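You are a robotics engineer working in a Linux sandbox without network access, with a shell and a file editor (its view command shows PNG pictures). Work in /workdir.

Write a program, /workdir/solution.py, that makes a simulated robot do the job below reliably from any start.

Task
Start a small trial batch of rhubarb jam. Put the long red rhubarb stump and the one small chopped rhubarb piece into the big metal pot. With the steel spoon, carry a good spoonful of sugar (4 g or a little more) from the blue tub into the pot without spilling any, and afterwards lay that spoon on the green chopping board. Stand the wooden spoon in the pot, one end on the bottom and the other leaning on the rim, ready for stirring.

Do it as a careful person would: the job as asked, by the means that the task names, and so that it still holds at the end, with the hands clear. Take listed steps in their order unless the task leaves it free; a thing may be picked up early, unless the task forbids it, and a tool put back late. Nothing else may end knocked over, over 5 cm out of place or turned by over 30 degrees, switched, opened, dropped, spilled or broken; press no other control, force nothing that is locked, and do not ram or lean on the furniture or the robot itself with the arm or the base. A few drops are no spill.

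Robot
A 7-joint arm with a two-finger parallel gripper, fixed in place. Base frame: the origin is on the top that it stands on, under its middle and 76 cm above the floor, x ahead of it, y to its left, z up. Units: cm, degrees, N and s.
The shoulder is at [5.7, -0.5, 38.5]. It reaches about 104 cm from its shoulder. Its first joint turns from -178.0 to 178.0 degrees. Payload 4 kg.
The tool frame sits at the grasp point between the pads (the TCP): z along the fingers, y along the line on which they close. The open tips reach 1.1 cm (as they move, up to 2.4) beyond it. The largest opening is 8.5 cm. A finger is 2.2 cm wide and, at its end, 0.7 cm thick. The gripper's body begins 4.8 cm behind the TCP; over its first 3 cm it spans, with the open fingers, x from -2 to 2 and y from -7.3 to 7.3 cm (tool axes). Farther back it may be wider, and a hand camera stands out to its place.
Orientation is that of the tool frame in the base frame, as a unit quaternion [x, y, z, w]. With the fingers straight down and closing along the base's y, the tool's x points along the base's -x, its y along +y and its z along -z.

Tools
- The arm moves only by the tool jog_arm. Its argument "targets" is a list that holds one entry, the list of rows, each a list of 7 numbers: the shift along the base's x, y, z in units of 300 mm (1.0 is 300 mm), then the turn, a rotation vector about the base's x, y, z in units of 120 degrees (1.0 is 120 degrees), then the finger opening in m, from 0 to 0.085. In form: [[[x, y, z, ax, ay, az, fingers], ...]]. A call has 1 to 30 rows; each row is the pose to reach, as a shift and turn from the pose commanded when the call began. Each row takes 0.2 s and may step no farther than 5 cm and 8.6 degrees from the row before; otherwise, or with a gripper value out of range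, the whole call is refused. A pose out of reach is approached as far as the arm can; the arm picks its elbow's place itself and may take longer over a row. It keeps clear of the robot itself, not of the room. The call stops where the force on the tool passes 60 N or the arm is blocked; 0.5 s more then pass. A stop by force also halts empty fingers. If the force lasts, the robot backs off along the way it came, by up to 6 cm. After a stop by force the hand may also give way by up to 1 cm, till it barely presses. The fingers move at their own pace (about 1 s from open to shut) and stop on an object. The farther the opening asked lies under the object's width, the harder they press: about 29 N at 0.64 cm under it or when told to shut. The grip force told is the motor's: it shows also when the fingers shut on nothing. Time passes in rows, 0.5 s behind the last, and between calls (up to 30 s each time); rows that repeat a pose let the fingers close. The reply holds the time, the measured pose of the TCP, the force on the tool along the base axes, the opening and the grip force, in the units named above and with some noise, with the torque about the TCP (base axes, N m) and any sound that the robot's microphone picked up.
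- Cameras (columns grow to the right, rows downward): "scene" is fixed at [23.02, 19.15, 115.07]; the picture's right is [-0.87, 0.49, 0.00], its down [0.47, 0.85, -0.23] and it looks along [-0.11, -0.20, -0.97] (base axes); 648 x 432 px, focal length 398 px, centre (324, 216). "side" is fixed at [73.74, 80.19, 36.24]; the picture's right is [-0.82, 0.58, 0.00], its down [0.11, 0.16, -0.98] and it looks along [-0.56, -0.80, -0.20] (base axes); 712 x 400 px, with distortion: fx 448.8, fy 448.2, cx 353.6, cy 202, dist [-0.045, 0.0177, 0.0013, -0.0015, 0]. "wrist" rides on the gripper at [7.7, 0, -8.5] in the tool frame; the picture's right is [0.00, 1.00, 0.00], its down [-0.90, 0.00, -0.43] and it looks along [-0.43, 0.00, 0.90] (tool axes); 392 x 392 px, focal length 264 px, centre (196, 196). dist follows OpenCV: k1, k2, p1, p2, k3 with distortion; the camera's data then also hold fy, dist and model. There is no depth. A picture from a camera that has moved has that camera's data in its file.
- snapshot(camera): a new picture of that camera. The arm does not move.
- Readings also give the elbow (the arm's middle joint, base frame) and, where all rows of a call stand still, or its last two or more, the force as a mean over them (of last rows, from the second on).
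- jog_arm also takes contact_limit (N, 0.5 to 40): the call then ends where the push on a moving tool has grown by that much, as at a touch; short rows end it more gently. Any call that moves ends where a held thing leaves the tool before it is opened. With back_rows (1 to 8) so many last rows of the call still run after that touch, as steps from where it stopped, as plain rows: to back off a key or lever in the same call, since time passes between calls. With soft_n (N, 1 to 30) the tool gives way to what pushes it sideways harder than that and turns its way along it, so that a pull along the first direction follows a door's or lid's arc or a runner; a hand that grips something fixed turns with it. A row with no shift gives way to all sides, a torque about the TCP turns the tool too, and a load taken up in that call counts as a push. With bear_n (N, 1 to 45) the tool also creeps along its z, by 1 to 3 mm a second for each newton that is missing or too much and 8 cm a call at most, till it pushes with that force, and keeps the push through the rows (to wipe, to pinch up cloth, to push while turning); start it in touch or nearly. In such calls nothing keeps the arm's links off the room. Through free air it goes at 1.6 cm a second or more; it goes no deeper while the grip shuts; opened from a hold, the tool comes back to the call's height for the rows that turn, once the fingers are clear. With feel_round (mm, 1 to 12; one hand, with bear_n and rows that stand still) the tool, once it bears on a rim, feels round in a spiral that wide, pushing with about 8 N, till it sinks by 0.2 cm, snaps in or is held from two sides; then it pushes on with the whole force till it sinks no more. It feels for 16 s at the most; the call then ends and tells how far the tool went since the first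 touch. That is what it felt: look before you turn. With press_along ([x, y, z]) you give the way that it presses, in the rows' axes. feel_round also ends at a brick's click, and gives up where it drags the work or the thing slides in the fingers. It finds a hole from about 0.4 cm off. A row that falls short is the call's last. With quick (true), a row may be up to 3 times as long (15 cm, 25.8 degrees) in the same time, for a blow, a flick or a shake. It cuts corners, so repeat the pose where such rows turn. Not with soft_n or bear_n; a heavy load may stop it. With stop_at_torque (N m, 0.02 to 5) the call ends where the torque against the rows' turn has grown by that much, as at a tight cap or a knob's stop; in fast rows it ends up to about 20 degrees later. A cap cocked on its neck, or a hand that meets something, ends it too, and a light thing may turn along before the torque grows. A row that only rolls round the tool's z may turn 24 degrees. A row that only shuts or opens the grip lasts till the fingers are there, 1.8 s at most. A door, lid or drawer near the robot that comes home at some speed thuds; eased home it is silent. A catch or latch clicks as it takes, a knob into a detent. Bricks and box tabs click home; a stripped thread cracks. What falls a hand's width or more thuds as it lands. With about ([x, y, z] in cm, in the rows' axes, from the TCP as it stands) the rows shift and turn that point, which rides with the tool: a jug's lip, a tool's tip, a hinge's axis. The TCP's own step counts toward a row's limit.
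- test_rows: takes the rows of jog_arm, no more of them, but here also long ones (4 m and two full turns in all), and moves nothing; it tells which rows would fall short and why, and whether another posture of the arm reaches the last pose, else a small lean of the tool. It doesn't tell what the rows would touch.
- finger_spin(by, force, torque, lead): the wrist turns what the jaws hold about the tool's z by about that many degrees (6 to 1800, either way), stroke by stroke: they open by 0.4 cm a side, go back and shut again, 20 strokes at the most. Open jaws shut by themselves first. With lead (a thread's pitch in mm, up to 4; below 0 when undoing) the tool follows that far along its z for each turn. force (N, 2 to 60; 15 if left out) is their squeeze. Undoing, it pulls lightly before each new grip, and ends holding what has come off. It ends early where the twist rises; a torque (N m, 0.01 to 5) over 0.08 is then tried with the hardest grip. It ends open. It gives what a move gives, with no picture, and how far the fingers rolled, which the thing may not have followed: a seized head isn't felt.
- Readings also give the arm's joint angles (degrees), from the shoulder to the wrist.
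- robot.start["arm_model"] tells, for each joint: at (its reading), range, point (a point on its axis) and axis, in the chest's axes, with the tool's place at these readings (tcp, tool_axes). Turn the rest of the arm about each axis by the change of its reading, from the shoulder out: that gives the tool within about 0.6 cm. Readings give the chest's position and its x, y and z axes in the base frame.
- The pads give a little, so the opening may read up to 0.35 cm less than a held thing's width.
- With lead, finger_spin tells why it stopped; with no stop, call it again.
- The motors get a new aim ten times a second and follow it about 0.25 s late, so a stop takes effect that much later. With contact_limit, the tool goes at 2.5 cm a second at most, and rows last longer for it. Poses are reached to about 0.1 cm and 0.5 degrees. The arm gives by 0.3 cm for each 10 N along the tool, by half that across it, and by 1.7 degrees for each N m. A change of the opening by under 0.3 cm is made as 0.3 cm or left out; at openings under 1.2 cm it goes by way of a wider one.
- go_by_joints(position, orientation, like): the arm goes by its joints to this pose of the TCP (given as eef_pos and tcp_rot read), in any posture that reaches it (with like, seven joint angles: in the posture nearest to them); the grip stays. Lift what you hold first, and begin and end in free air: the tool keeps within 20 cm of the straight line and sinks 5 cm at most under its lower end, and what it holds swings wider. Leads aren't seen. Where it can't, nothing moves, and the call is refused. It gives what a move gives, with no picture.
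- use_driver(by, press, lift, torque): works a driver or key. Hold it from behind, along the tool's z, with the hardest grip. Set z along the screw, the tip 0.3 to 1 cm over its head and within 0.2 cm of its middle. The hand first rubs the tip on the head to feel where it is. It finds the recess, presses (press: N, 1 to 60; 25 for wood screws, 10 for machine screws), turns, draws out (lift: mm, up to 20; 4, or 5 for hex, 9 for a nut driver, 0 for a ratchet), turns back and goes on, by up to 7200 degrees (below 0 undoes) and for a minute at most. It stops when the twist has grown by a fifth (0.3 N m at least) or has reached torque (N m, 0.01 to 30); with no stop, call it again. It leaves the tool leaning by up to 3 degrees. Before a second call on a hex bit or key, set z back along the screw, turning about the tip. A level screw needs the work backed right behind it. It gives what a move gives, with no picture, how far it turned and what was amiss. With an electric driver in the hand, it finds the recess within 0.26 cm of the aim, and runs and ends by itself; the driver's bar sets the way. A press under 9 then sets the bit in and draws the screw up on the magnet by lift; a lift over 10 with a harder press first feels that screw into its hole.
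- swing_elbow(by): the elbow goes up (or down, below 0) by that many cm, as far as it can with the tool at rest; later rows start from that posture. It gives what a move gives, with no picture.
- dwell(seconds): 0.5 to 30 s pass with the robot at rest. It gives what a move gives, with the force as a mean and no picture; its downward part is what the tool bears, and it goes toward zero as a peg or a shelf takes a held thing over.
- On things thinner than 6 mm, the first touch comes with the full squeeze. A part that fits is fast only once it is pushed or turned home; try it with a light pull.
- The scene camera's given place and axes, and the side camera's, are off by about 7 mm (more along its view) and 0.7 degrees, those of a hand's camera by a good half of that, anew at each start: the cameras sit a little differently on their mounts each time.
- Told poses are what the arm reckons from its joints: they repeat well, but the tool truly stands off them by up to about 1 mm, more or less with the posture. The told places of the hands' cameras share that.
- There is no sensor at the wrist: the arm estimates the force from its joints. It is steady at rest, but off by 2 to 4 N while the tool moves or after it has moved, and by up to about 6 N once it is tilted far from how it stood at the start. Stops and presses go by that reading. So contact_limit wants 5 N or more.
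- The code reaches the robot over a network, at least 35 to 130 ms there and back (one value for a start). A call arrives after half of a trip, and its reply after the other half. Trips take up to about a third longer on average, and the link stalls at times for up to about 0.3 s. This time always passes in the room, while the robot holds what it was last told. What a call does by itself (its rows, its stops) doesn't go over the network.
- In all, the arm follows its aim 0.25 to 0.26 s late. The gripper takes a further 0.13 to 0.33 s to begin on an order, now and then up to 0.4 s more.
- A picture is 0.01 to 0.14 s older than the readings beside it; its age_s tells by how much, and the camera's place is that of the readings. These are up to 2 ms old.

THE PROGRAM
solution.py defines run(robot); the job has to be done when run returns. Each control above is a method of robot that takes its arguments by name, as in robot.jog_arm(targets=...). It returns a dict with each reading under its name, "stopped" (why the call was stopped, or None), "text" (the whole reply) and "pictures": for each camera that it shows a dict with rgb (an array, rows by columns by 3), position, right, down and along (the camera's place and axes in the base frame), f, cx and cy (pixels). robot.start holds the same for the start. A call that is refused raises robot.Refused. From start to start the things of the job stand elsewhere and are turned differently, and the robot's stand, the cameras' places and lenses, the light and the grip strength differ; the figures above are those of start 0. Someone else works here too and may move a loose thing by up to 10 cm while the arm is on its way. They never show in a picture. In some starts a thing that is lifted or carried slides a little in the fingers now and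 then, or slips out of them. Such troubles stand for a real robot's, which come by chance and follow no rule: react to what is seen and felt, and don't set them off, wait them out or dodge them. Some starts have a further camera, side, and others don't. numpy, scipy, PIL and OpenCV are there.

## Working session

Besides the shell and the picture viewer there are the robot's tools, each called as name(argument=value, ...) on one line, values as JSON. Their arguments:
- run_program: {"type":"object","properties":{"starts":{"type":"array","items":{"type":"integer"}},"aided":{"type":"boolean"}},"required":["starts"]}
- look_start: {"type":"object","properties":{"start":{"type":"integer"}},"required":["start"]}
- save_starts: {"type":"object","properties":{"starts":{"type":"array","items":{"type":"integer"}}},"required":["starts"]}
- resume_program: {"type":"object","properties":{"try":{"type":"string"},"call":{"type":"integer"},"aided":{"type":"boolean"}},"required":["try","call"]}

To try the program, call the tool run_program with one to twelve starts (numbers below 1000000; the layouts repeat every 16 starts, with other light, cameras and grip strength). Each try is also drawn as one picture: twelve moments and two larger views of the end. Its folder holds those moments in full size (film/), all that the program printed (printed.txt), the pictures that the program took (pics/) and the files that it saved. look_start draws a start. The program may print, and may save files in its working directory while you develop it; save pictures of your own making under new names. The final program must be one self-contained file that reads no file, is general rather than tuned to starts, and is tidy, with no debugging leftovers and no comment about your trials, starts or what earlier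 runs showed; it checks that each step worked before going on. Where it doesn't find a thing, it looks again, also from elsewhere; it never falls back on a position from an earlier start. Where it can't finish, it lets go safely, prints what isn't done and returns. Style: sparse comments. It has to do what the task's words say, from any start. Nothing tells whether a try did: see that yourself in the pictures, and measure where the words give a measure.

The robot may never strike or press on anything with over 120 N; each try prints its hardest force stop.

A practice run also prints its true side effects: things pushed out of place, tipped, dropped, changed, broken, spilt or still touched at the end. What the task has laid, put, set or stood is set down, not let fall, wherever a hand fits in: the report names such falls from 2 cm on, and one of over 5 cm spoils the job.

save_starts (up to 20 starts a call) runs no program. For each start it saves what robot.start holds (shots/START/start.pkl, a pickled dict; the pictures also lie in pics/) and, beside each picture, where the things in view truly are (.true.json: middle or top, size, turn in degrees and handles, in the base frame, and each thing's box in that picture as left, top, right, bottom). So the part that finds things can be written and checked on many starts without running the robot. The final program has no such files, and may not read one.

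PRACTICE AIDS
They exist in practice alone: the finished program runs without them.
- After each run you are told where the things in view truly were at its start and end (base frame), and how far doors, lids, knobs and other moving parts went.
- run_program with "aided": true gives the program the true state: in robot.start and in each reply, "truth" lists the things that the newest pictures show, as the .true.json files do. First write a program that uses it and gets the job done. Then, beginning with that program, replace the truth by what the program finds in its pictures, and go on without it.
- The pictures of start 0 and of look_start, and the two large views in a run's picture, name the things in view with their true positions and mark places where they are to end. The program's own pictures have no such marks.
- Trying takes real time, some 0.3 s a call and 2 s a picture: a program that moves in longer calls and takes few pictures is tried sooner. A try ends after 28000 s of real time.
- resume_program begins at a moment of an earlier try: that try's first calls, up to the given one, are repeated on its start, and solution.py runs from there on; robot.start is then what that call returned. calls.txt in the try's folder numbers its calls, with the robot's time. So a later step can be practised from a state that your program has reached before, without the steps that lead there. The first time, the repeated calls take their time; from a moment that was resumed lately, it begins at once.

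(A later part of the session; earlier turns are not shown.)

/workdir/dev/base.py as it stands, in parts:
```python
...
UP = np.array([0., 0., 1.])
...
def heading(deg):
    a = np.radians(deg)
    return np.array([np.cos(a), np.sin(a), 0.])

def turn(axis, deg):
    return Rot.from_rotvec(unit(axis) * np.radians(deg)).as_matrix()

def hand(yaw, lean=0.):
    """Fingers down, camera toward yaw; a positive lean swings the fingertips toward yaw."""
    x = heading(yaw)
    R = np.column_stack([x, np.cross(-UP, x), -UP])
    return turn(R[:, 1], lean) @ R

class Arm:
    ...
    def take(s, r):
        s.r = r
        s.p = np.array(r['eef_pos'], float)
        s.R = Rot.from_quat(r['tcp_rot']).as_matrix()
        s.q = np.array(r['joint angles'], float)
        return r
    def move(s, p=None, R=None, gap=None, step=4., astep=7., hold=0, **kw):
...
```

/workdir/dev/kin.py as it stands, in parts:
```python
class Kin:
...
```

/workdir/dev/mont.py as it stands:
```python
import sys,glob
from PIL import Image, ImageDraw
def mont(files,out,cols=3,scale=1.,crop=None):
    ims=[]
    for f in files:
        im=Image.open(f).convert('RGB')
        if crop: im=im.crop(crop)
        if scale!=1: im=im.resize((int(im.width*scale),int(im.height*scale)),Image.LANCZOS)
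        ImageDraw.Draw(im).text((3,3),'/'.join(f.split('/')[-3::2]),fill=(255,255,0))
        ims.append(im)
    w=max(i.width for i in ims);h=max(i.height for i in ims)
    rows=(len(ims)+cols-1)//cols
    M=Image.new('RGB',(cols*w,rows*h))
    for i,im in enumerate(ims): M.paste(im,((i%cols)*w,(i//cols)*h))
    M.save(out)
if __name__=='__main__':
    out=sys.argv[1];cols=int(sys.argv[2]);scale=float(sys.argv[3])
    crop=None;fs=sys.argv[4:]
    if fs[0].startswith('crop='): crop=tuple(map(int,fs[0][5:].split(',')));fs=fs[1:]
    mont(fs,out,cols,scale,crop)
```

View /workdir/pics/a.png

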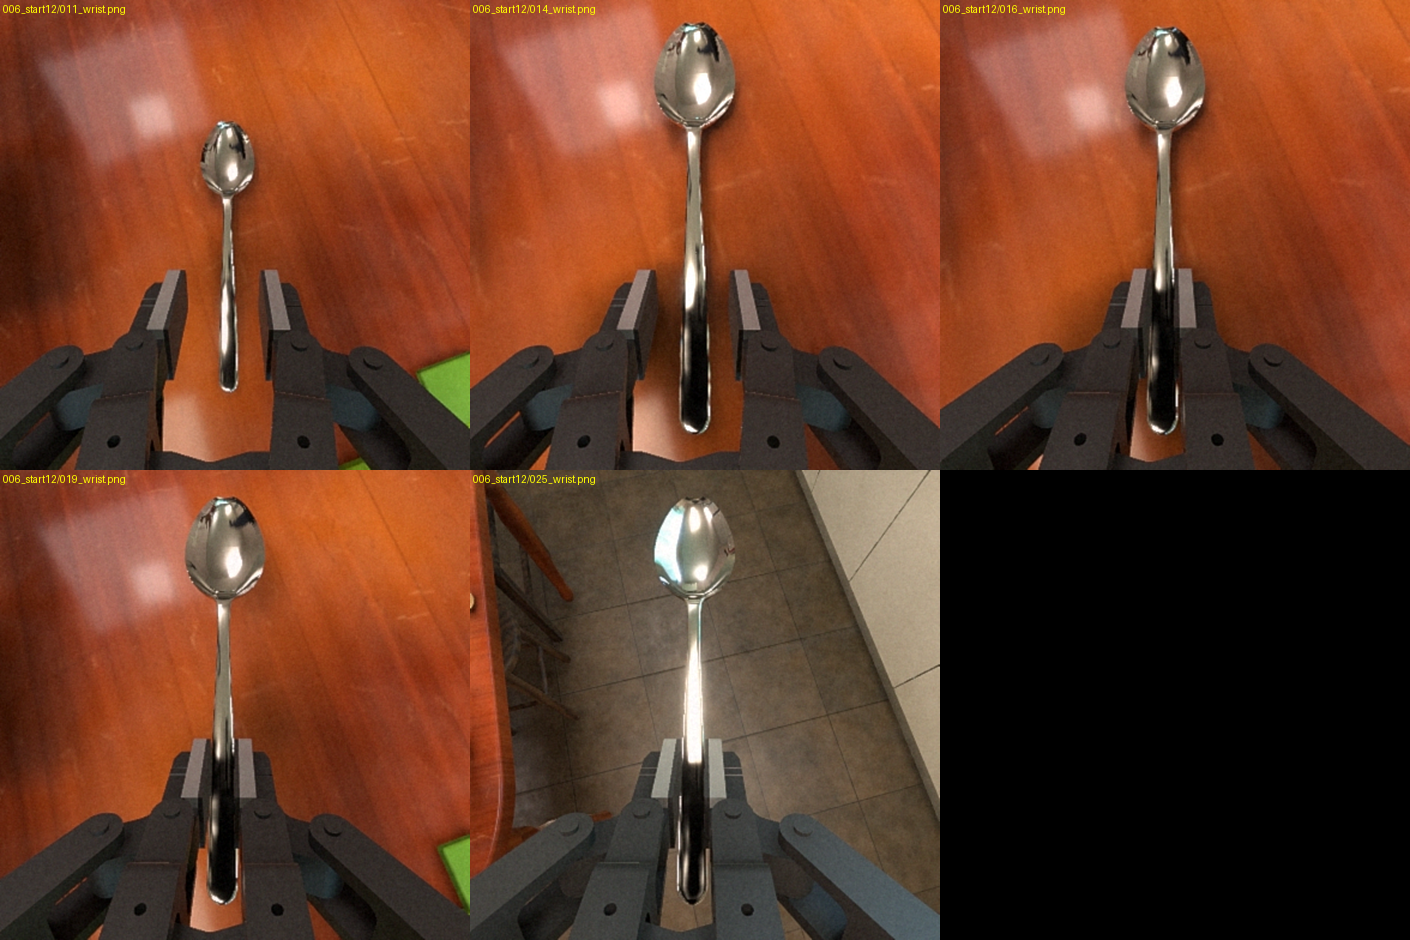

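View /workdir/pics/b.png

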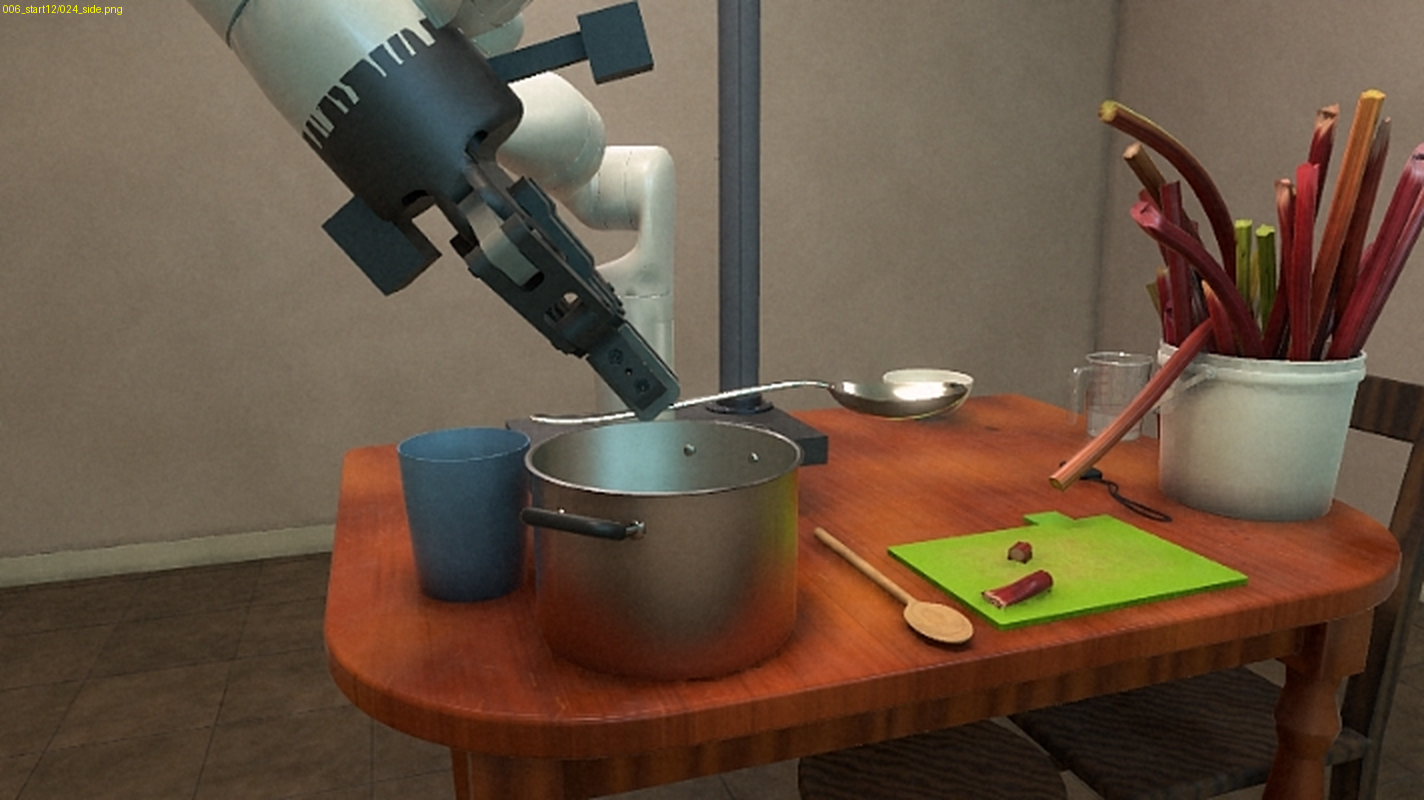

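```bash
cd /workdir; cat > dev/t4.py <<'EOF'
def path(a, poses, **kw):
    for i in range(0,len(poses),30):
        rows=[[*((p-a.p)/30),*(Rot.from_matrix(R@a.R.T).as_rotvec(degrees=True)/120),a.gap] for p,R in poses[i:i+30]]
        a.take(a.robot.jog_arm(targets=[[[float(v) for v in r] for r in rows]],**kw))
        if a.r['stopped']: break
    return a.r
def run(robot):
    np.set_printoptions(precision=2,suppress=True,linewidth=200)
    a = Arm(robot); k=Kin(robot.start)
    def mv(p,R,**kw):
        a.move(p,R,**kw)
        print('move',np.array(p),a.p,a.q,a.r['stopped'],a.r['force'],a.r['finger_gap'],a.r['grip_force'])
    def truth(r,n): return [t for t in r['truth'] if t['name']==n][0]
    c=np.array([9.1,33.7,0]); yaw=163; u=heading(yaw)
    mv([40,-5,45],hand(270))
    mv([40,0,45],hand(0))
    mv([25,25,35],hand(73))
    mv(c+[0,0,12],hand(73)); r=robot.snapshot(camera='wrist')
    t=truth(r,'spoon'); print(t)
    c=np.array(t['centre'])*[1,1,0]; yaw=t['yaw']; u=heading(yaw)
    mv(c-u*3+[0,0,14],hand(yaw,10),gap=3)
    R=hand(yaw,40)
    g=c-u*2.2
    p=g+[0,0,0.15]-(R[:,2]*2.35-R[:,0]*1.1)
    mv(p+[0,0,8],R)
    mv(p+[0,0,1],R,hold=2)
    mv(p,R,hold=2)
    mv(p,R,gap=0,hold=3)
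    tip=a.R.T@(c+u*9.45+[0,0,1.15]-a.p)
    print('tip',tip)
    mv(p+[0,0,6],R,step=1);robot.snapshot(camera='wrist')
    mv([25,25,28],R)
    mv([35,-5,32],hand(60,10))
    H=50
    def pose(pt,phi):
        R=hand(H,40-phi); return np.array(pt)-R@tip,R
    T=np.array([18,-20,0.]); U=heading(H)
    mv(*pose(T+[0,0,24],40))
    q=a.q.copy()
    r=a.take(robot.swing_elbow(by=10)); print(a.q)
    mv(*pose(T+[0,0,20],60)); r=robot.snapshot(camera='wrist'); print(truth(r,'sugar tub'),truth(r,'spoon'))
    T=np.array(truth(r,'sugar tub')['centre'])*[1,1,0]
    def seg(keys,n):
        keys=np.array(keys,float); ps=[]
        for a0,a1 in zip(keys,keys[1:]):
            for t in np.linspace(0,1,n+1)[1:]:
                x,z,phi=a0+t*(a1-a0); ps.append(pose(T+U*x+[0,0,z],phi))
        t0=time.time(); r=path(a,ps); print(keys[-1],a.p-ps[-1][0],a.q,r['stopped'],r['force'],r['moment'],r['finger_gap'],time.time()-t0)
        r=robot.snapshot(camera='wrist'); print('   ',truth(r,'sugar tub'),truth(r,'spoon'))
    keys=[(0,20,60),(-2.0,11,65),(-0.7,8.3,60),(2.2,7.5,47),(4.3,8.5,36),(4.8,11,23),(4.6,14,8),(4.2,17,0)]
    for k0,k1 in zip(keys,keys[1:]): seg([k0,k1],8)
    robot.snapshot(camera='scene')
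EOF
cat dev/base.py dev/kin.py dev/t4.py > solution.py
```

```text
(no output)
```

run_program(starts=[12], aided=true)

```text
start 12: the program ran to its end; ended at 51 s after 33 calls; force stops 0; side effects: spilled 15 ml or g; spilled 15 ml, and the words allow no drop; dessert spoon is still touched; something was spilt; picture: runs/007_start12/film.png
truly, at the start (base frame, cm): rhubarb stump middle [40.0, 28.3, 1.7], turned -76.0 degrees; stock pot middle [33.0, -4.0, 8.0], turned -45.0 degrees; rhubarb piece middle [32.2, 34.3, 1.6], turned -55.0 degrees; spoon middle [9.1, 33.7, 0.9], turned 163.0 degrees; sugar tub middle [18.0, -20.0, 7.3], turned -90.0 degrees; chopping board middle [32.6, 37.9, 0.4], turned -89.0 degrees; wooden spoon middle [32.0, 18.0, 0.8], turned 0.0 degrees; pot top [33.0, -4.0, 0.5], turned -45.0 degrees
truly, at the end (base frame, cm): rhubarb stump middle [40.0, 28.3, 1.7], turned -76.0 degrees; stock pot middle [33.0, -4.0, 8.0], turned -45.0 degrees; rhubarb piece middle [32.2, 34.3, 1.6], turned -55.0 degrees; spoon middle [14.6, -23.9, 16.8], turned 50.0 degrees; sugar tub middle [17.9, -20.2, 7.3], turned -91.0 degrees; chopping board middle [32.6, 37.9, 0.4], turned -89.0 degrees; wooden spoon middle [32.0, 18.0, 0.8], turned 0.0 degrees; pot top [33.0, -4.0, 0.5], turned -45.0 degrees
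truly, parts that move: shutter button slides from 0 (shut) to 2 (open) mm: -0 at the start, -0 to -0 on the way, -0 at the end
.3], 'size': [12.6, 12.3, 14.5], 'yaw': -90.0, 'tilt': 0, 'foot_top_z': [0.0, 14.5]} {'name': 'spoon', 'centre': [14.3, -24.3, 16.3], 'size': [18.9, 3.9, 1.8], 'yaw': 50.0, 'tilt': 60, 'foot_top_z': [7.7, 25.0], 'handles': [[13.5, -25.3, 18.6]]}
[ 2.2  7.5 47. ] [-0.01 -0.03 -0.03] [-104.4   31.9  -56.5  141.1   64.5   37.1   44.2] None [-1.2, -1.5, 0.7] [0.24, -0.32, 0.02] 0.92 18.75183916091919
    {'name': 'sugar tub', 'centre': [18.0, -20.0, 7.3], 'size': [12.6, 12.3, 14.5], 'yaw': -90.0, 'tilt': 0, 'foot_top_z': [0.0, 14.5]} {'name': 'spoon', 'centre': [15.1, -23.4, 14.2], 'size': [18.9, 3.9, 1.8], 'yaw': 50.0, 'tilt': 47, 'foot_top_z': [6.7, 21.8], 'handles': [[13.9, -24.8, 16.1]]}
[ 4.3  8.5 36. ] [0.02 0.05 0.1 ] [-117.7   38.9  -62.8  136.8   54.7   38.4   62.2] None [-1.6, -1.4, -1.3] [0.07, -0.18, -0.04] 0.92 16.56005597114563
    {'name': 'sugar tub', 'centre': [18.0, -20.0, 7.3], 'size': [12.6, 12.3, 14.5], 'yaw': -90.0, 'tilt': 0, 'foot_top_z': [0.0, 14.5]} {'name': 'spoon', 'centre': [15.7, -22.6, 13.9], 'size': [18.9, 3.9, 1.8], 'yaw': 50.0, 'tilt': 36, 'foot_top_z': [7.6, 20.2], 'handles': [[14.3, -24.2, 15.4]]}
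[ 4.8 11.  23. ] [ 0.   -0.02 -0.03] [-130.8   51.4  -69.5  128.3   45.3   48.5   81.3] None [-0.4, 0.9, -0.8] [0.03, -0.02, -0.14] 0.92 20.24084186553955
    {'name': 'sugar tub', 'centre': [17.9, -20.2, 7.3], 'size': [12.6, 12.3, 14.5], 'yaw': -91.0, 'tilt': 0, 'foot_top_z': [0.0, 14.5]} {'name': 'spoon', 'centre': [15.3, -23.0, 14.4], 'size': [18.9, 3.9, 1.8], 'yaw': 50.0, 'tilt': 23, 'foot_top_z': [9.8, 19.0], 'handles': [[13.8, -24.9, 15.4]]}
[ 4.6 14.   8. ] [-0.02 -0.   -0.05] [-136.9   64.1  -70.7  117.    37.    61.    95.9] None [1.2, -1.9, -1.3] [0.24, 0.26, 0.11] 0.92 14.897236108779907
    {'name': 'sugar tub', 'centre': [17.9, -20.2, 7.3], 'size': [12.6, 12.3, 14.5], 'yaw': -91.0, 'tilt': 0, 'foot_top_z': [0.0, 14.5]} {'name': 'spoon', 'centre': [14.8, -23.6, 15.0], 'size': [18.9, 3.9, 1.8], 'yaw': 50.0, 'tilt': 8, 'foot_top_z': [12.7, 17.3], 'handles': [[13.2, -25.6, 15.3]]}
[ 4.2 17.   0. ] [-0.01  0.01  0.04] [-138.9   69.1  -71.8  110.4   31.8   69.   102.3] None [2.8, -0.5, -2.2] [0.32, 0.43, 0.17] 0.92 4.347692489624023
    {'name': 'sugar tub', 'centre': [17.9, -20.2, 7.3], 'size': [12.6, 12.3, 14.5], 'yaw': -91.0, 'tilt': 0, 'foot_top_z': [0.0, 14.5]} {'name': 'spoon', 'centre': [14.6, -23.9, 16.8], 'size': [18.9, 3.9, 1.8], 'yaw': 50.0, 'tilt': 1, 'foot_top_z': [15.9, 17.7], 'handles': [[12.9, -26.0, 16.8]]}
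```

```bash
cd /workdir; D=$(ls -d runs/* | tail -1); python3 dev/mont.py pics/a.png 4 0.95 $(ls $D/pics/*wrist.png | tail -n 8); tail -22 $D/calls.txt
```

```text
12 23.1 s snapshot
13 25.1 s jog_arm
14 29.0 s jog_arm
15 31.4 s jog_arm
16 32.4 s swing_elbow
17 33.8 s jog_arm
18 33.9 s snapshot
19 36.1 s jog_arm
20 36.3 s snapshot
21 38.5 s jog_arm
22 38.6 s snapshot
23 40.9 s jog_arm
24 41.0 s snapshot
25 43.2 s jog_arm
26 43.4 s snapshot
27 45.6 s jog_arm
28 45.8 s snapshot
29 48.0 s jog_arm
30 48.1 s snapshot
31 50.4 s jog_arm
32 50.5 s snapshot
33 50.6 s snapshot
```

View /workdir/pics/a.png

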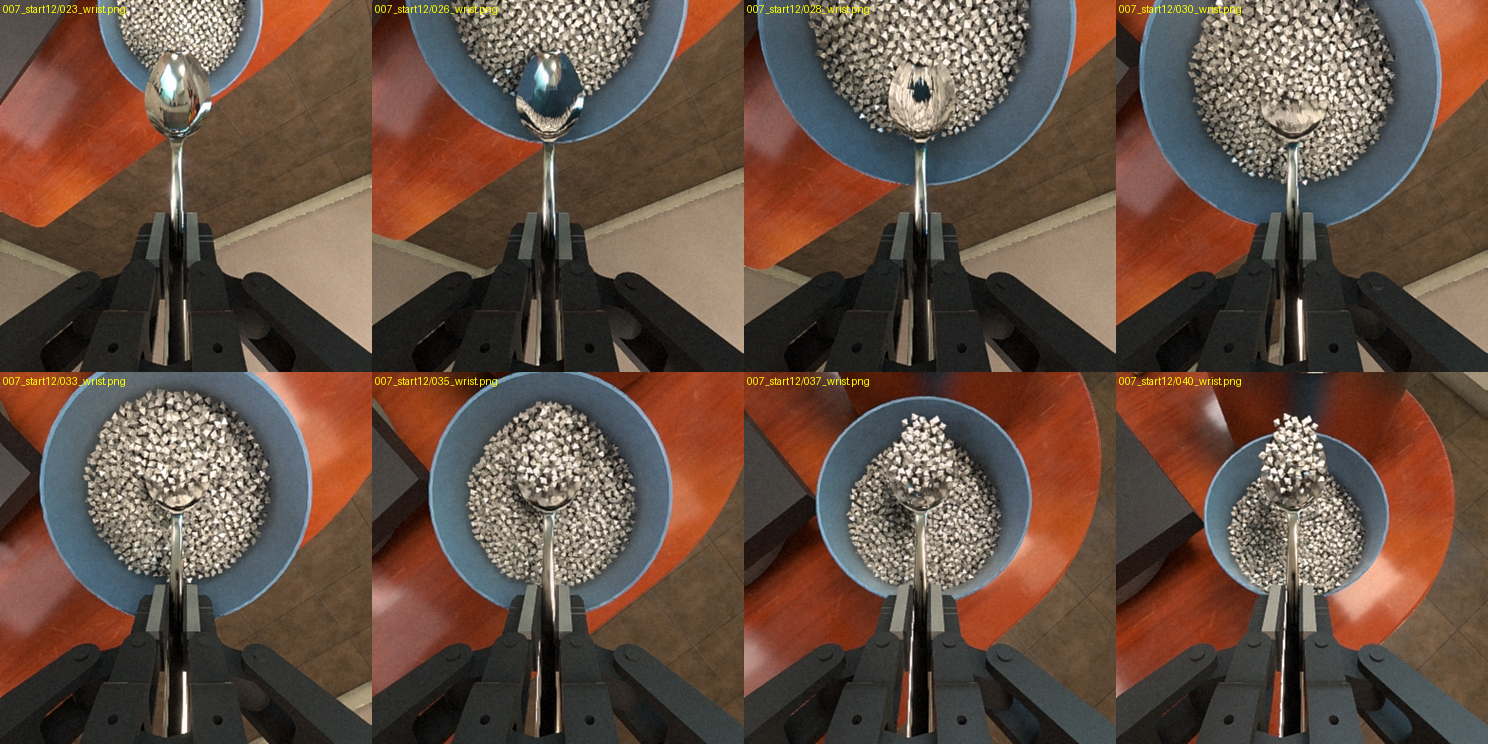

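```bash
cd /workdir; D=$(ls -d runs/* | tail -1); cut -c1-250 $D/printed.txt | grep -v "^   " | tail -14; python3 dev/mont.py pics/a.png 1 2 $(ls $D/pics/*scene.png | tail -n 1); python3 dev/mont.py pics/b.png 1 5 crop=110,20,270,170 $(ls $D/pics/*wrist.png | tail -n 1)
```

```text
move [11.84 32.86  8.66] [11.76 32.91  8.63] [ 13.1  70.1 -51.2 119.8  28.8  26.6  88.4] None [-0.7, -3.9, -1.2] 0.92 38.2
move [25 25 28] [25.09 24.92 28.1 ] [-14.9  54.2 -72.6 105.5  14.1  69.3 101.5] None [-0.2, -3.7, -1.0] 0.92 37.6
move [35 -5 32] [34.95 -4.98 31.94] [-80.2   9.7 -66.1 120.9  -1.2  52.   75.1] None [-0.9, -0.7, -1.1] 0.92 37.9
move [ 12.52 -26.5   33.04] [ 12.52 -26.51  33.03] [-112.5    2.2  -37.   120.1    1.8   58.2  124.6] None [0.3, -1.5, 0.1] 0.92 37.3
[-112.5    2.2  -37.1  120.1    1.7   58.2  124.6]
move [ 14.84 -23.74  31.41] [ 14.81 -23.73  31.47] [-117.9   -4.9  -66.6  131.1   20.7   48.6   88. ] None [-0.6, -2.5, 0.5] 0.92 37.4
{'name': 'sugar tub', 'centre': [18.0, -20.0, 7.3], 'size': [12.6, 12.3, 14.5], 'yaw': -90.0, 'tilt': 0, 'foot_top_z': [0.0, 14.5]} {'name': 'spoon', 'centre': [14.8, -23.8, 28.1], 'size': [18.9, 3.9, 1.8], 'yaw': 50.0, 'tilt': 60, 'foot_top_z': [19.
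[-2. 11. 65.] [-0.01  0.03 -0.04] [-87.5  22.6 -57.4 141.8  62.   50.9  29.8] None [-2.0, -1.6, 1.2] [0.31, -0.53, 0.09] 0.92 6.328976154327393
[-0.7  8.3 60. ] [0.03 0.02 0.  ] [-88.   27.5 -53.9 143.5  68.8  46.   26.1] None [-1.1, -3.2, 1.3] [0.4, -0.26, 0.12] 0.92 15.747509479522705
[ 2.2  7.5 47. ] [-0.01 -0.03 -0.03] [-104.4   31.9  -56.5  141.1   64.5   37.1   44.2] None [-1.2, -1.5, 0.7] [0.24, -0.32, 0.02] 0.92 18.75183916091919
[ 4.3  8.5 36. ] [0.02 0.05 0.1 ] [-117.7   38.9  -62.8  136.8   54.7   38.4   62.2] None [-1.6, -1.4, -1.3] [0.07, -0.18, -0.04] 0.92 16.56005597114563
[ 4.8 11.  23. ] [ 0.   -0.02 -0.03] [-130.8   51.4  -69.5  128.3   45.3   48.5   81.3] None [-0.4, 0.9, -0.8] [0.03, -0.02, -0.14] 0.92 20.24084186553955
[ 4.6 14.   8. ] [-0.02 -0.   -0.05] [-136.9   64.1  -70.7  117.    37.    61.    95.9] None [1.2, -1.9, -1.3] [0.24, 0.26, 0.11] 0.92 14.897236108779907
[ 4.2 17.   0. ] [-0.01  0.01  0.04] [-138.9   69.1  -71.8  110.4   31.8   69.   102.3] None [2.8, -0.5, -2.2] [0.32, 0.43, 0.17] 0.92 4.347692489624023
```

View /workdir/pics/a.png

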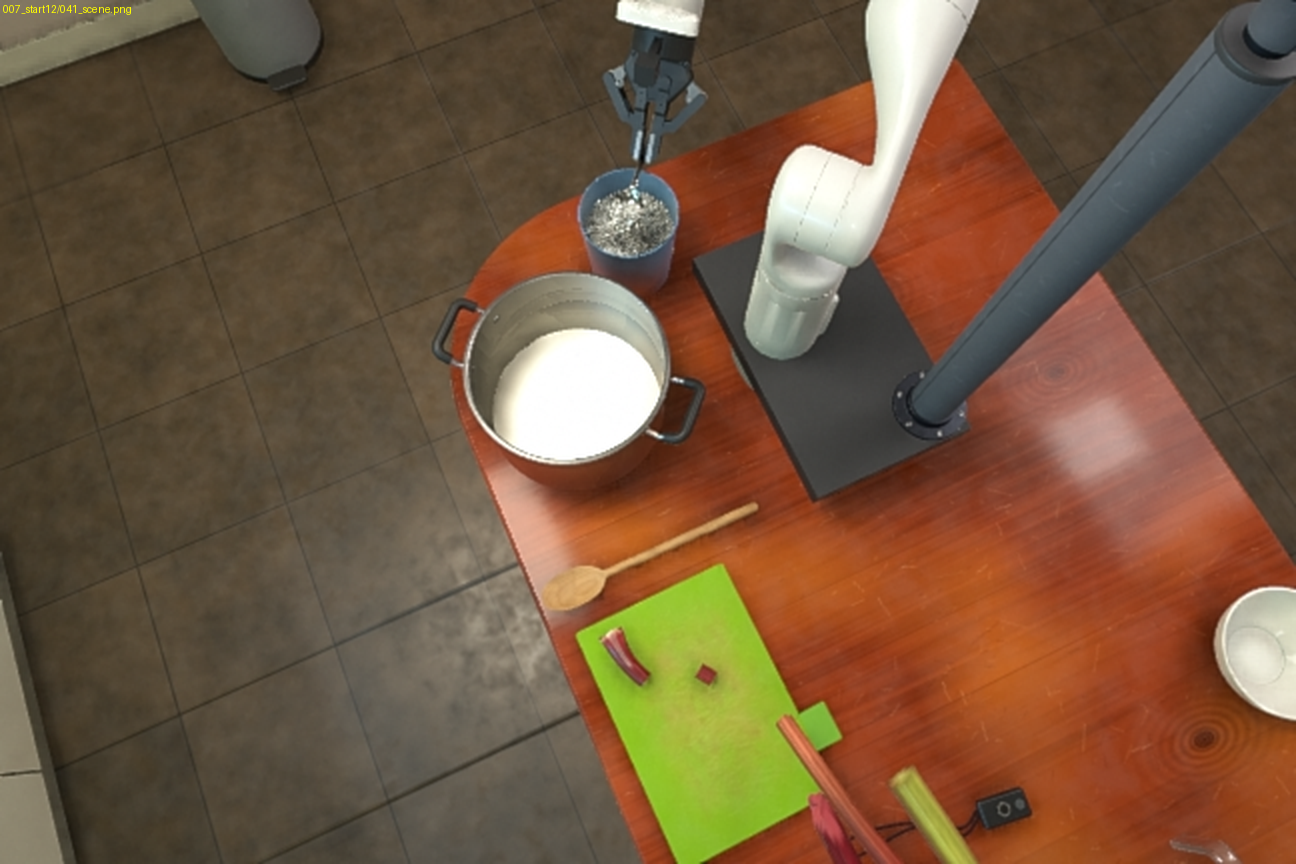

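View /workdir/pics/b.png

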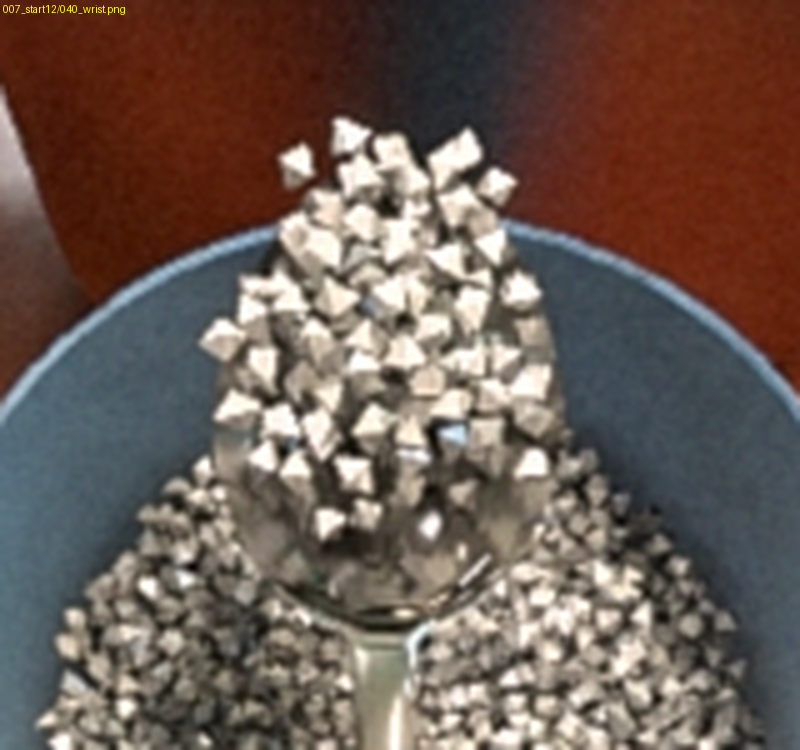

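```bash
cd /workdir; grep tip runs/007_start12/printed.txt; cat > dev/sc.py <<'EOF'
def path(a, poses, **kw):
    for i in range(0,len(poses),30):
        rows=[[*((p-a.p)/30),*(Rot.from_matrix(R@a.R.T).as_rotvec(degrees=True)/120),a.gap] for p,R in poses[i:i+30]]
        a.take(a.robot.jog_arm(targets=[[[float(v) for v in r] for r in rows]],**kw))
        if a.r['stopped']: break
    return a.r
class Sc:
    def __init__(s,robot):
        np.set_printoptions(precision=2,suppress=True,linewidth=200)
        s.robot=robot; s.a=Arm(robot); s.a.gap=0
        s.tip=TIP; s.H=50; s.T=np.array([18,-20,0.]); s.U=heading(50)
        t=s.a.p+s.a.R@s.tip
        s.k=np.array([(t-s.T)@s.U,t[2],40-np.degrees(np.arcsin(s.a.R[:,2]@s.U)),0])
        print('now',s.k)
    def pose(s,x,z,phi,roll=0):
        R=hand(s.H,40-phi)
        ax=s.U*np.cos(np.radians(phi))-UP*np.sin(np.radians(phi))
        R=turn(ax,roll)@R
        return s.T+s.U*x+[0,0,z]-R@s.tip,R
    def go(s,*keys,snap=True):
        ps=[]
        for *k,n in keys:
            k=np.array(list(k)+[0]*(4-len(k)),float)
            ps+=[s.pose(*(s.k+(k-s.k)*t)) for t in np.linspace(0,1,n+1)[1:]]
            s.k=k
        t0=time.time(); r=path(s.a,ps); print(s.k,s.a.p-ps[-1][0],s.a.q,r['stopped'],r['finger_gap'],round(time.time()-t0))
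        if snap: s.robot.snapshot(camera='wrist')
EOF
cat > dev/t5.py <<'EOF'
def run(robot):
    s=Sc(robot)
    s.go((2.5,17,-15,6),(2.5,17,-15,3))
    s.go((2,14.5,30,10),(2,14.5,30,4))
    for phi in (36,42,48,54,60,66,72,80):
        s.go((1,13.5,phi,3),(1,13.5,phi,4))
EOF
TIP=$(grep '^tip' runs/007_start12/printed.txt | sed 's/tip *\[ *//; s/\]//; s/  */,/g'); echo "TIP=np.array([$TIP])" > dev/tip.py; cat dev/tip.py; cat dev/base.py dev/tip.py dev/sc.py dev/t5.py > solution.py
```

```text
tip [8.5  0.02 9.04]
TIP=np.array([8.5,0.02,9.04])
```

resume_program(try="007_start12", call=31, aided=true)

```text
start 12: the program ran to its end; ended at 74 s after 20 calls; force stops 0; side effects: dessert spoon tipped; dessert spoon is still touched; picture: runs/008_start12/film.png
truly, at the start (base frame, cm): rhubarb stump middle [40.0, 28.3, 1.7], turned -76.0 degrees; stock pot middle [33.0, -4.0, 8.0], turned -45.0 degrees; rhubarb piece middle [32.2, 34.3, 1.6], turned -55.0 degrees; spoon middle [9.1, 33.7, 0.9], turned 163.0 degrees; sugar tub middle [18.0, -20.0, 7.3], turned -90.0 degrees; chopping board middle [32.6, 37.9, 0.4], turned -89.0 degrees; wooden spoon middle [32.0, 18.0, 0.8], turned 0.0 degrees; pot top [33.0, -4.0, 0.5], turned -45.0 degrees
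truly, at the end (base frame, cm): rhubarb stump middle [40.0, 28.3, 1.7], turned -76.0 degrees; stock pot middle [33.0, -4.0, 8.0], turned -45.0 degrees; rhubarb piece middle [32.2, 34.3, 1.6], turned -55.0 degrees; spoon middle [17.2, -20.8, 22.8], turned 51.0 degrees; sugar tub middle [17.9, -20.2, 7.3], turned -91.0 degrees; chopping board middle [32.6, 37.9, 0.4], turned -89.0 degrees; wooden spoon middle [32.0, 18.0, 0.8], turned 0.0 degrees; pot top [33.0, -4.0, 0.5], turned -45.0 degrees
truly, parts that move: shutter button slides from 0 (shut) to 2 (open) mm: -0 at the start, -0 to -0 on the way, -0 at the end
now [ 4.21 17.09 -0.2   0.  ]
[  2.5  17.  -15.    0. ] [ 0.06 -0.03 -0.09] [-138.4   82.3  -67.2   97.5   28.4   79.6  111.4] None 0.92 8
[ 2.  14.5 30.   0. ] [-0.05  0.    0.05] [-134.8   42.8  -76.6  126.7   41.    53.6   82.9] None 0.92 19
[ 1.  13.5 36.   0. ] [ 0.03 -0.01  0.04] [-131.2   37.5  -74.9  129.7   44.1   50.2   77.1] None 0.92 16
[ 1.  13.5 42.   0. ] [ 0.01 -0.05 -0.  ] [-127.6   31.   -75.1  133.    45.7   47.5   70.8] None 0.92 4
[ 1.  13.5 48.   0. ] [ 0.02  0.09 -0.01] [-121.4   25.   -74.1  135.5   46.6   46.5   63.5] None 0.92 18
[ 1.  13.5 54.   0. ] [-0.07 -0.06 -0.01] [-112.8   20.2  -71.8  137.3   48.2   46.9   55. ] None 0.92 5
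[ 1.  13.5 60.   0. ] [ 0.03 -0.03 -0.04] [-99.1  18.  -67.8 138.9  50.9  50.3  42.6] None 0.92 15
[ 1.  13.5 66.   0. ] [0.02 0.02 0.01] [-84.8  19.4 -64.3 139.   52.5  57.   30.9] None 0.92 4
[ 1.  13.5 72.   0. ] [0.02 0.04 0.06] [-70.2  22.5 -61.  139.2  53.6  64.1  18.8] None 0.92 5
[ 1.  13.5 80.   0. ] [-0.04 -0.01 -0.03] [-53.1  29.4 -55.9 137.4  52.8  73.6   5.8] None 0.92 9
```

```bash
cd /workdir; D=$(ls -d runs/* | tail -1); python3 dev/mont.py pics/a.png 5 2.2 crop=120,20,256,170 $(ls $D/pics/*wrist.png | tail -n 10)
```

```text
(no output)
```

View /workdir/pics/a.png

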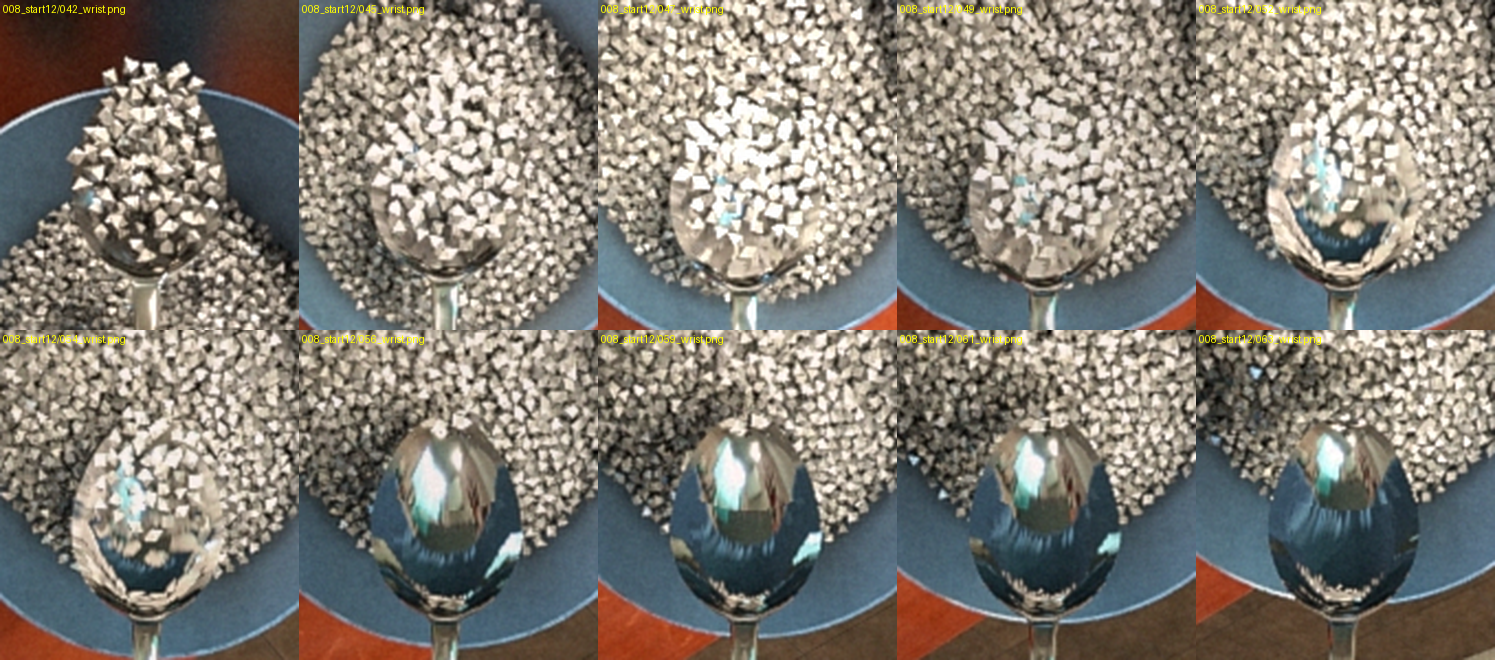

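```bash
cd /workdir; cat > dev/t5.py <<'EOF'
def run(robot):
    s=Sc(robot)
    s.go((4.2,19.5,0,5),(22,19.5,0,20))
    s.go((24,13,30,10),(24,7,55,10),(24,5,70,6),(24,5,70,5))
    s.go((22,20,50,8))
    a=s.a
    a.move([33,-4,25],hand(50,0)); robot.snapshot(camera='wrist')
    a.move([31,-6,20],hand(50,0)); robot.snapshot(camera='wrist')
    robot.snapshot(camera='scene')
EOF
cat dev/base.py dev/tip.py dev/sc.py dev/t5.py > solution.py
```

```text
(no output)
```

resume_program(try="007_start12", call=31, aided=true)

```text
start 12: the program ran to its end; ended at 69 s after 12 calls; force stops 0; side effects: dessert spoon tipped; dessert spoon is still touched; picture: runs/009_start12/film.png
truly, at the start (base frame, cm): rhubarb stump middle [40.0, 28.3, 1.7], turned -76.0 degrees; stock pot middle [33.0, -4.0, 8.0], turned -45.0 degrees; rhubarb piece middle [32.2, 34.3, 1.6], turned -55.0 degrees; spoon middle [9.1, 33.7, 0.9], turned 163.0 degrees; sugar tub middle [18.0, -20.0, 7.3], turned -90.0 degrees; chopping board middle [32.6, 37.9, 0.4], turned -89.0 degrees; wooden spoon middle [32.0, 18.0, 0.8], turned 0.0 degrees; pot top [33.0, -4.0, 0.5], turned -45.0 degrees
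truly, at the end (base frame, cm): rhubarb stump middle [40.0, 28.3, 1.7], turned -76.0 degrees; stock pot middle [33.0, -4.0, 8.0], turned -45.0 degrees; rhubarb piece middle [32.2, 34.3, 1.6], turned -55.0 degrees; spoon middle [31.7, -5.2, 16.8], turned 50.0 degrees; sugar tub middle [17.9, -20.2, 7.3], turned -91.0 degrees; chopping board middle [32.6, 37.9, 0.4], turned -89.0 degrees; wooden spoon middle [32.0, 18.0, 0.8], turned 0.0 degrees; pot top [33.0, -4.0, 0.5], turned -45.0 degrees
now [ 4.21 17.09 -0.2   0.  ]
[22.  19.5  0.   0. ] [ 0.01 -0.05 -0.02] [-125.9   59.4  -74.8  135.    28.3   40.4   81.4] None 0.92 15
[24.  5. 70.  0.] [-0.03 -0.02 -0.1 ] [-11.5  41.  -33.8 121.   41.3  61.1  -3.4] None 0.92 23
[22. 20. 50.  0.] [ 0.04 -0.03  0.04] [-55.8   3.4 -47.6 126.4  13.4  56.9  50.5] None 0.92 5
```

```bash
cd /workdir; D=$(ls -d runs/* | tail -1); python3 dev/mont.py pics/a.png 3 1.3 $(ls $D/pics/*wrist.png | tail -n 5)
```

```text
(no output)
```

View /workdir/pics/a.png

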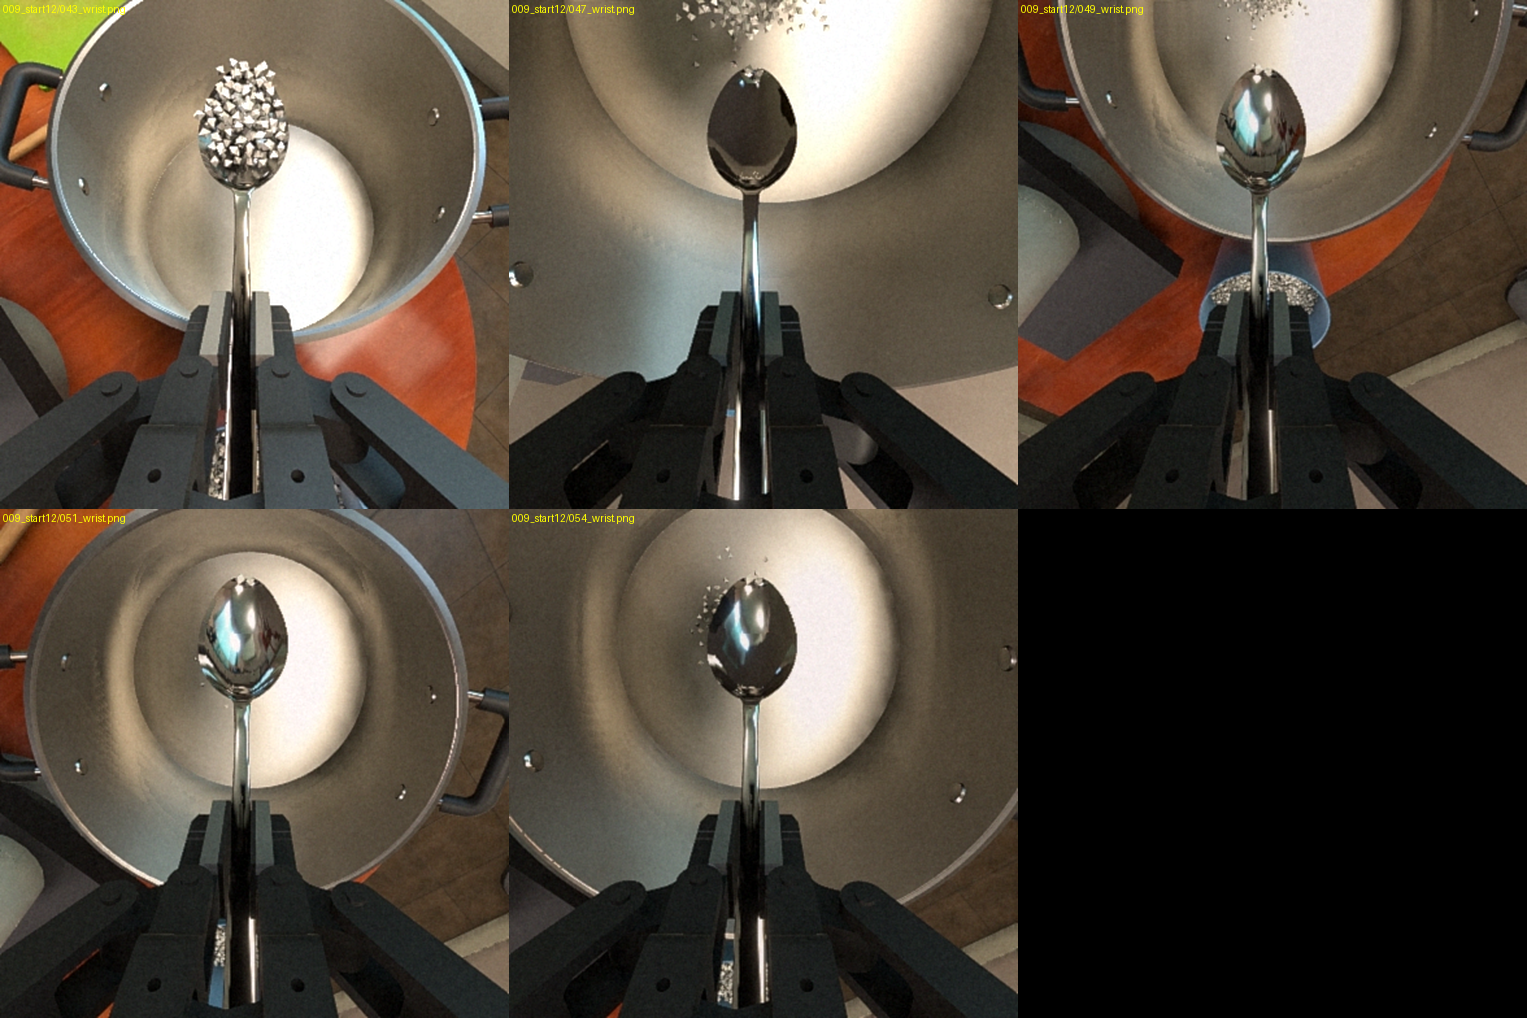

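```bash
cd /workdir; cat > dev/t5.py <<'EOF'
def run(robot):
    s=Sc(robot)
    a=s.a
    a.move([33,-7.5,14],hand(50,0)); robot.snapshot(camera='wrist')
    a.move([33,-4,22],hand(50,0))
    a.move([33,-4,20],hand(50,-50),hold=5);robot.snapshot(camera='wrist')
    a.move([33,-4,22],hand(50,0)); robot.snapshot(camera='wrist')
EOF
cat dev/base.py dev/tip.py dev/sc.py dev/t5.py > solution.py; tail -5 runs/009_start12/calls.txt
```

```text
39 67.4 s jog_arm
40 67.5 s snapshot
41 68.5 s jog_arm
42 68.7 s snapshot
43 68.8 s snapshot
```

resume_program(try="009_start12", call=41, aided=true)

```text
start 12: the program ran to its end; ended at 77 s after 7 calls; force stops 0; side effects: dessert spoon tipped; dessert spoon is still touched; picture: runs/010_start12/film.png
truly, at the start (base frame, cm): rhubarb stump middle [40.0, 28.3, 1.7], turned -76.0 degrees; stock pot middle [33.0, -4.0, 8.0], turned -45.0 degrees; rhubarb piece middle [32.2, 34.3, 1.6], turned -55.0 degrees; spoon middle [9.1, 33.7, 0.9], turned 163.0 degrees; sugar tub middle [18.0, -20.0, 7.3], turned -90.0 degrees; chopping board middle [32.6, 37.9, 0.4], turned -89.0 degrees; wooden spoon middle [32.0, 18.0, 0.8], turned 0.0 degrees; pot top [33.0, -4.0, 0.5], turned -45.0 degrees
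truly, at the end (base frame, cm): rhubarb stump middle [40.0, 28.3, 1.7], turned -76.0 degrees; stock pot middle [33.0, -4.0, 8.0], turned -45.0 degrees; rhubarb piece middle [32.2, 34.3, 1.6], turned -55.0 degrees; spoon middle [33.6, -3.3, 18.8], turned 50.0 degrees; sugar tub middle [17.9, -20.2, 7.3], turned -91.0 degrees; chopping board middle [32.6, 37.9, 0.4], turned -89.0 degrees; wooden spoon middle [32.0, 18.0, 0.8], turned 0.0 degrees; pot top [33.0, -4.0, 0.5], turned -45.0 degrees
now [27.55 10.97 39.9   0.  ]
```

```bash
cd /workdir; D=$(ls -d runs/* | tail -1); python3 dev/mont.py pics/a.png 3 2.4 crop=100,0,300,200 runs/007_start12/pics/023_wrist.png runs/009_start12/pics/047_wrist.png runs/009_start12/pics/049_wrist.png $(ls $D/pics/*wrist.png | tail -n 3)
```

```text
(no output)
```

View /workdir/pics/a.png

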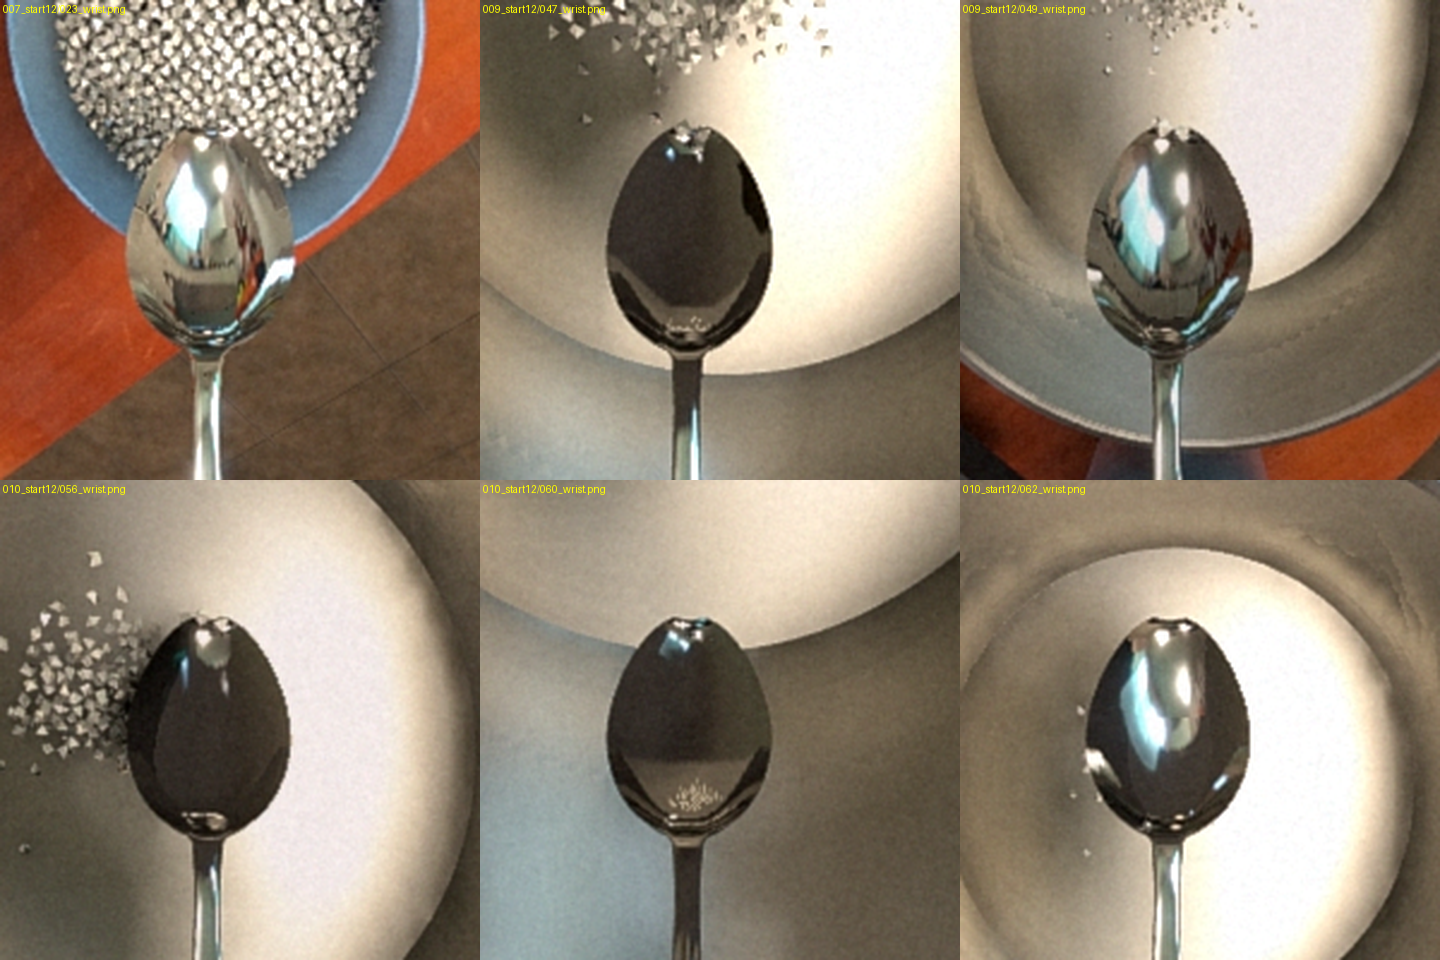

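```bash
cd /workdir; cat > dev/t5.py <<'EOF'
def run(robot):
    s=Sc(robot)
    E=38
    s.go((2.5,17.5,0,12))
    s.go((1,17,45,8),(-1.2,11.5,62,6),(-0.3,8.8,58,4),(2,7.8,47,5),(3.3,8.2,E,5),(3.3,12.5,E,8),(3.3,12.5,E,2),snap=False)
    s.go((3,14.5,20,5),(2.5,17.5,0,6))
EOF
cat dev/base.py dev/tip.py dev/sc.py dev/t5.py > solution.py
```

```text
(no output)
```

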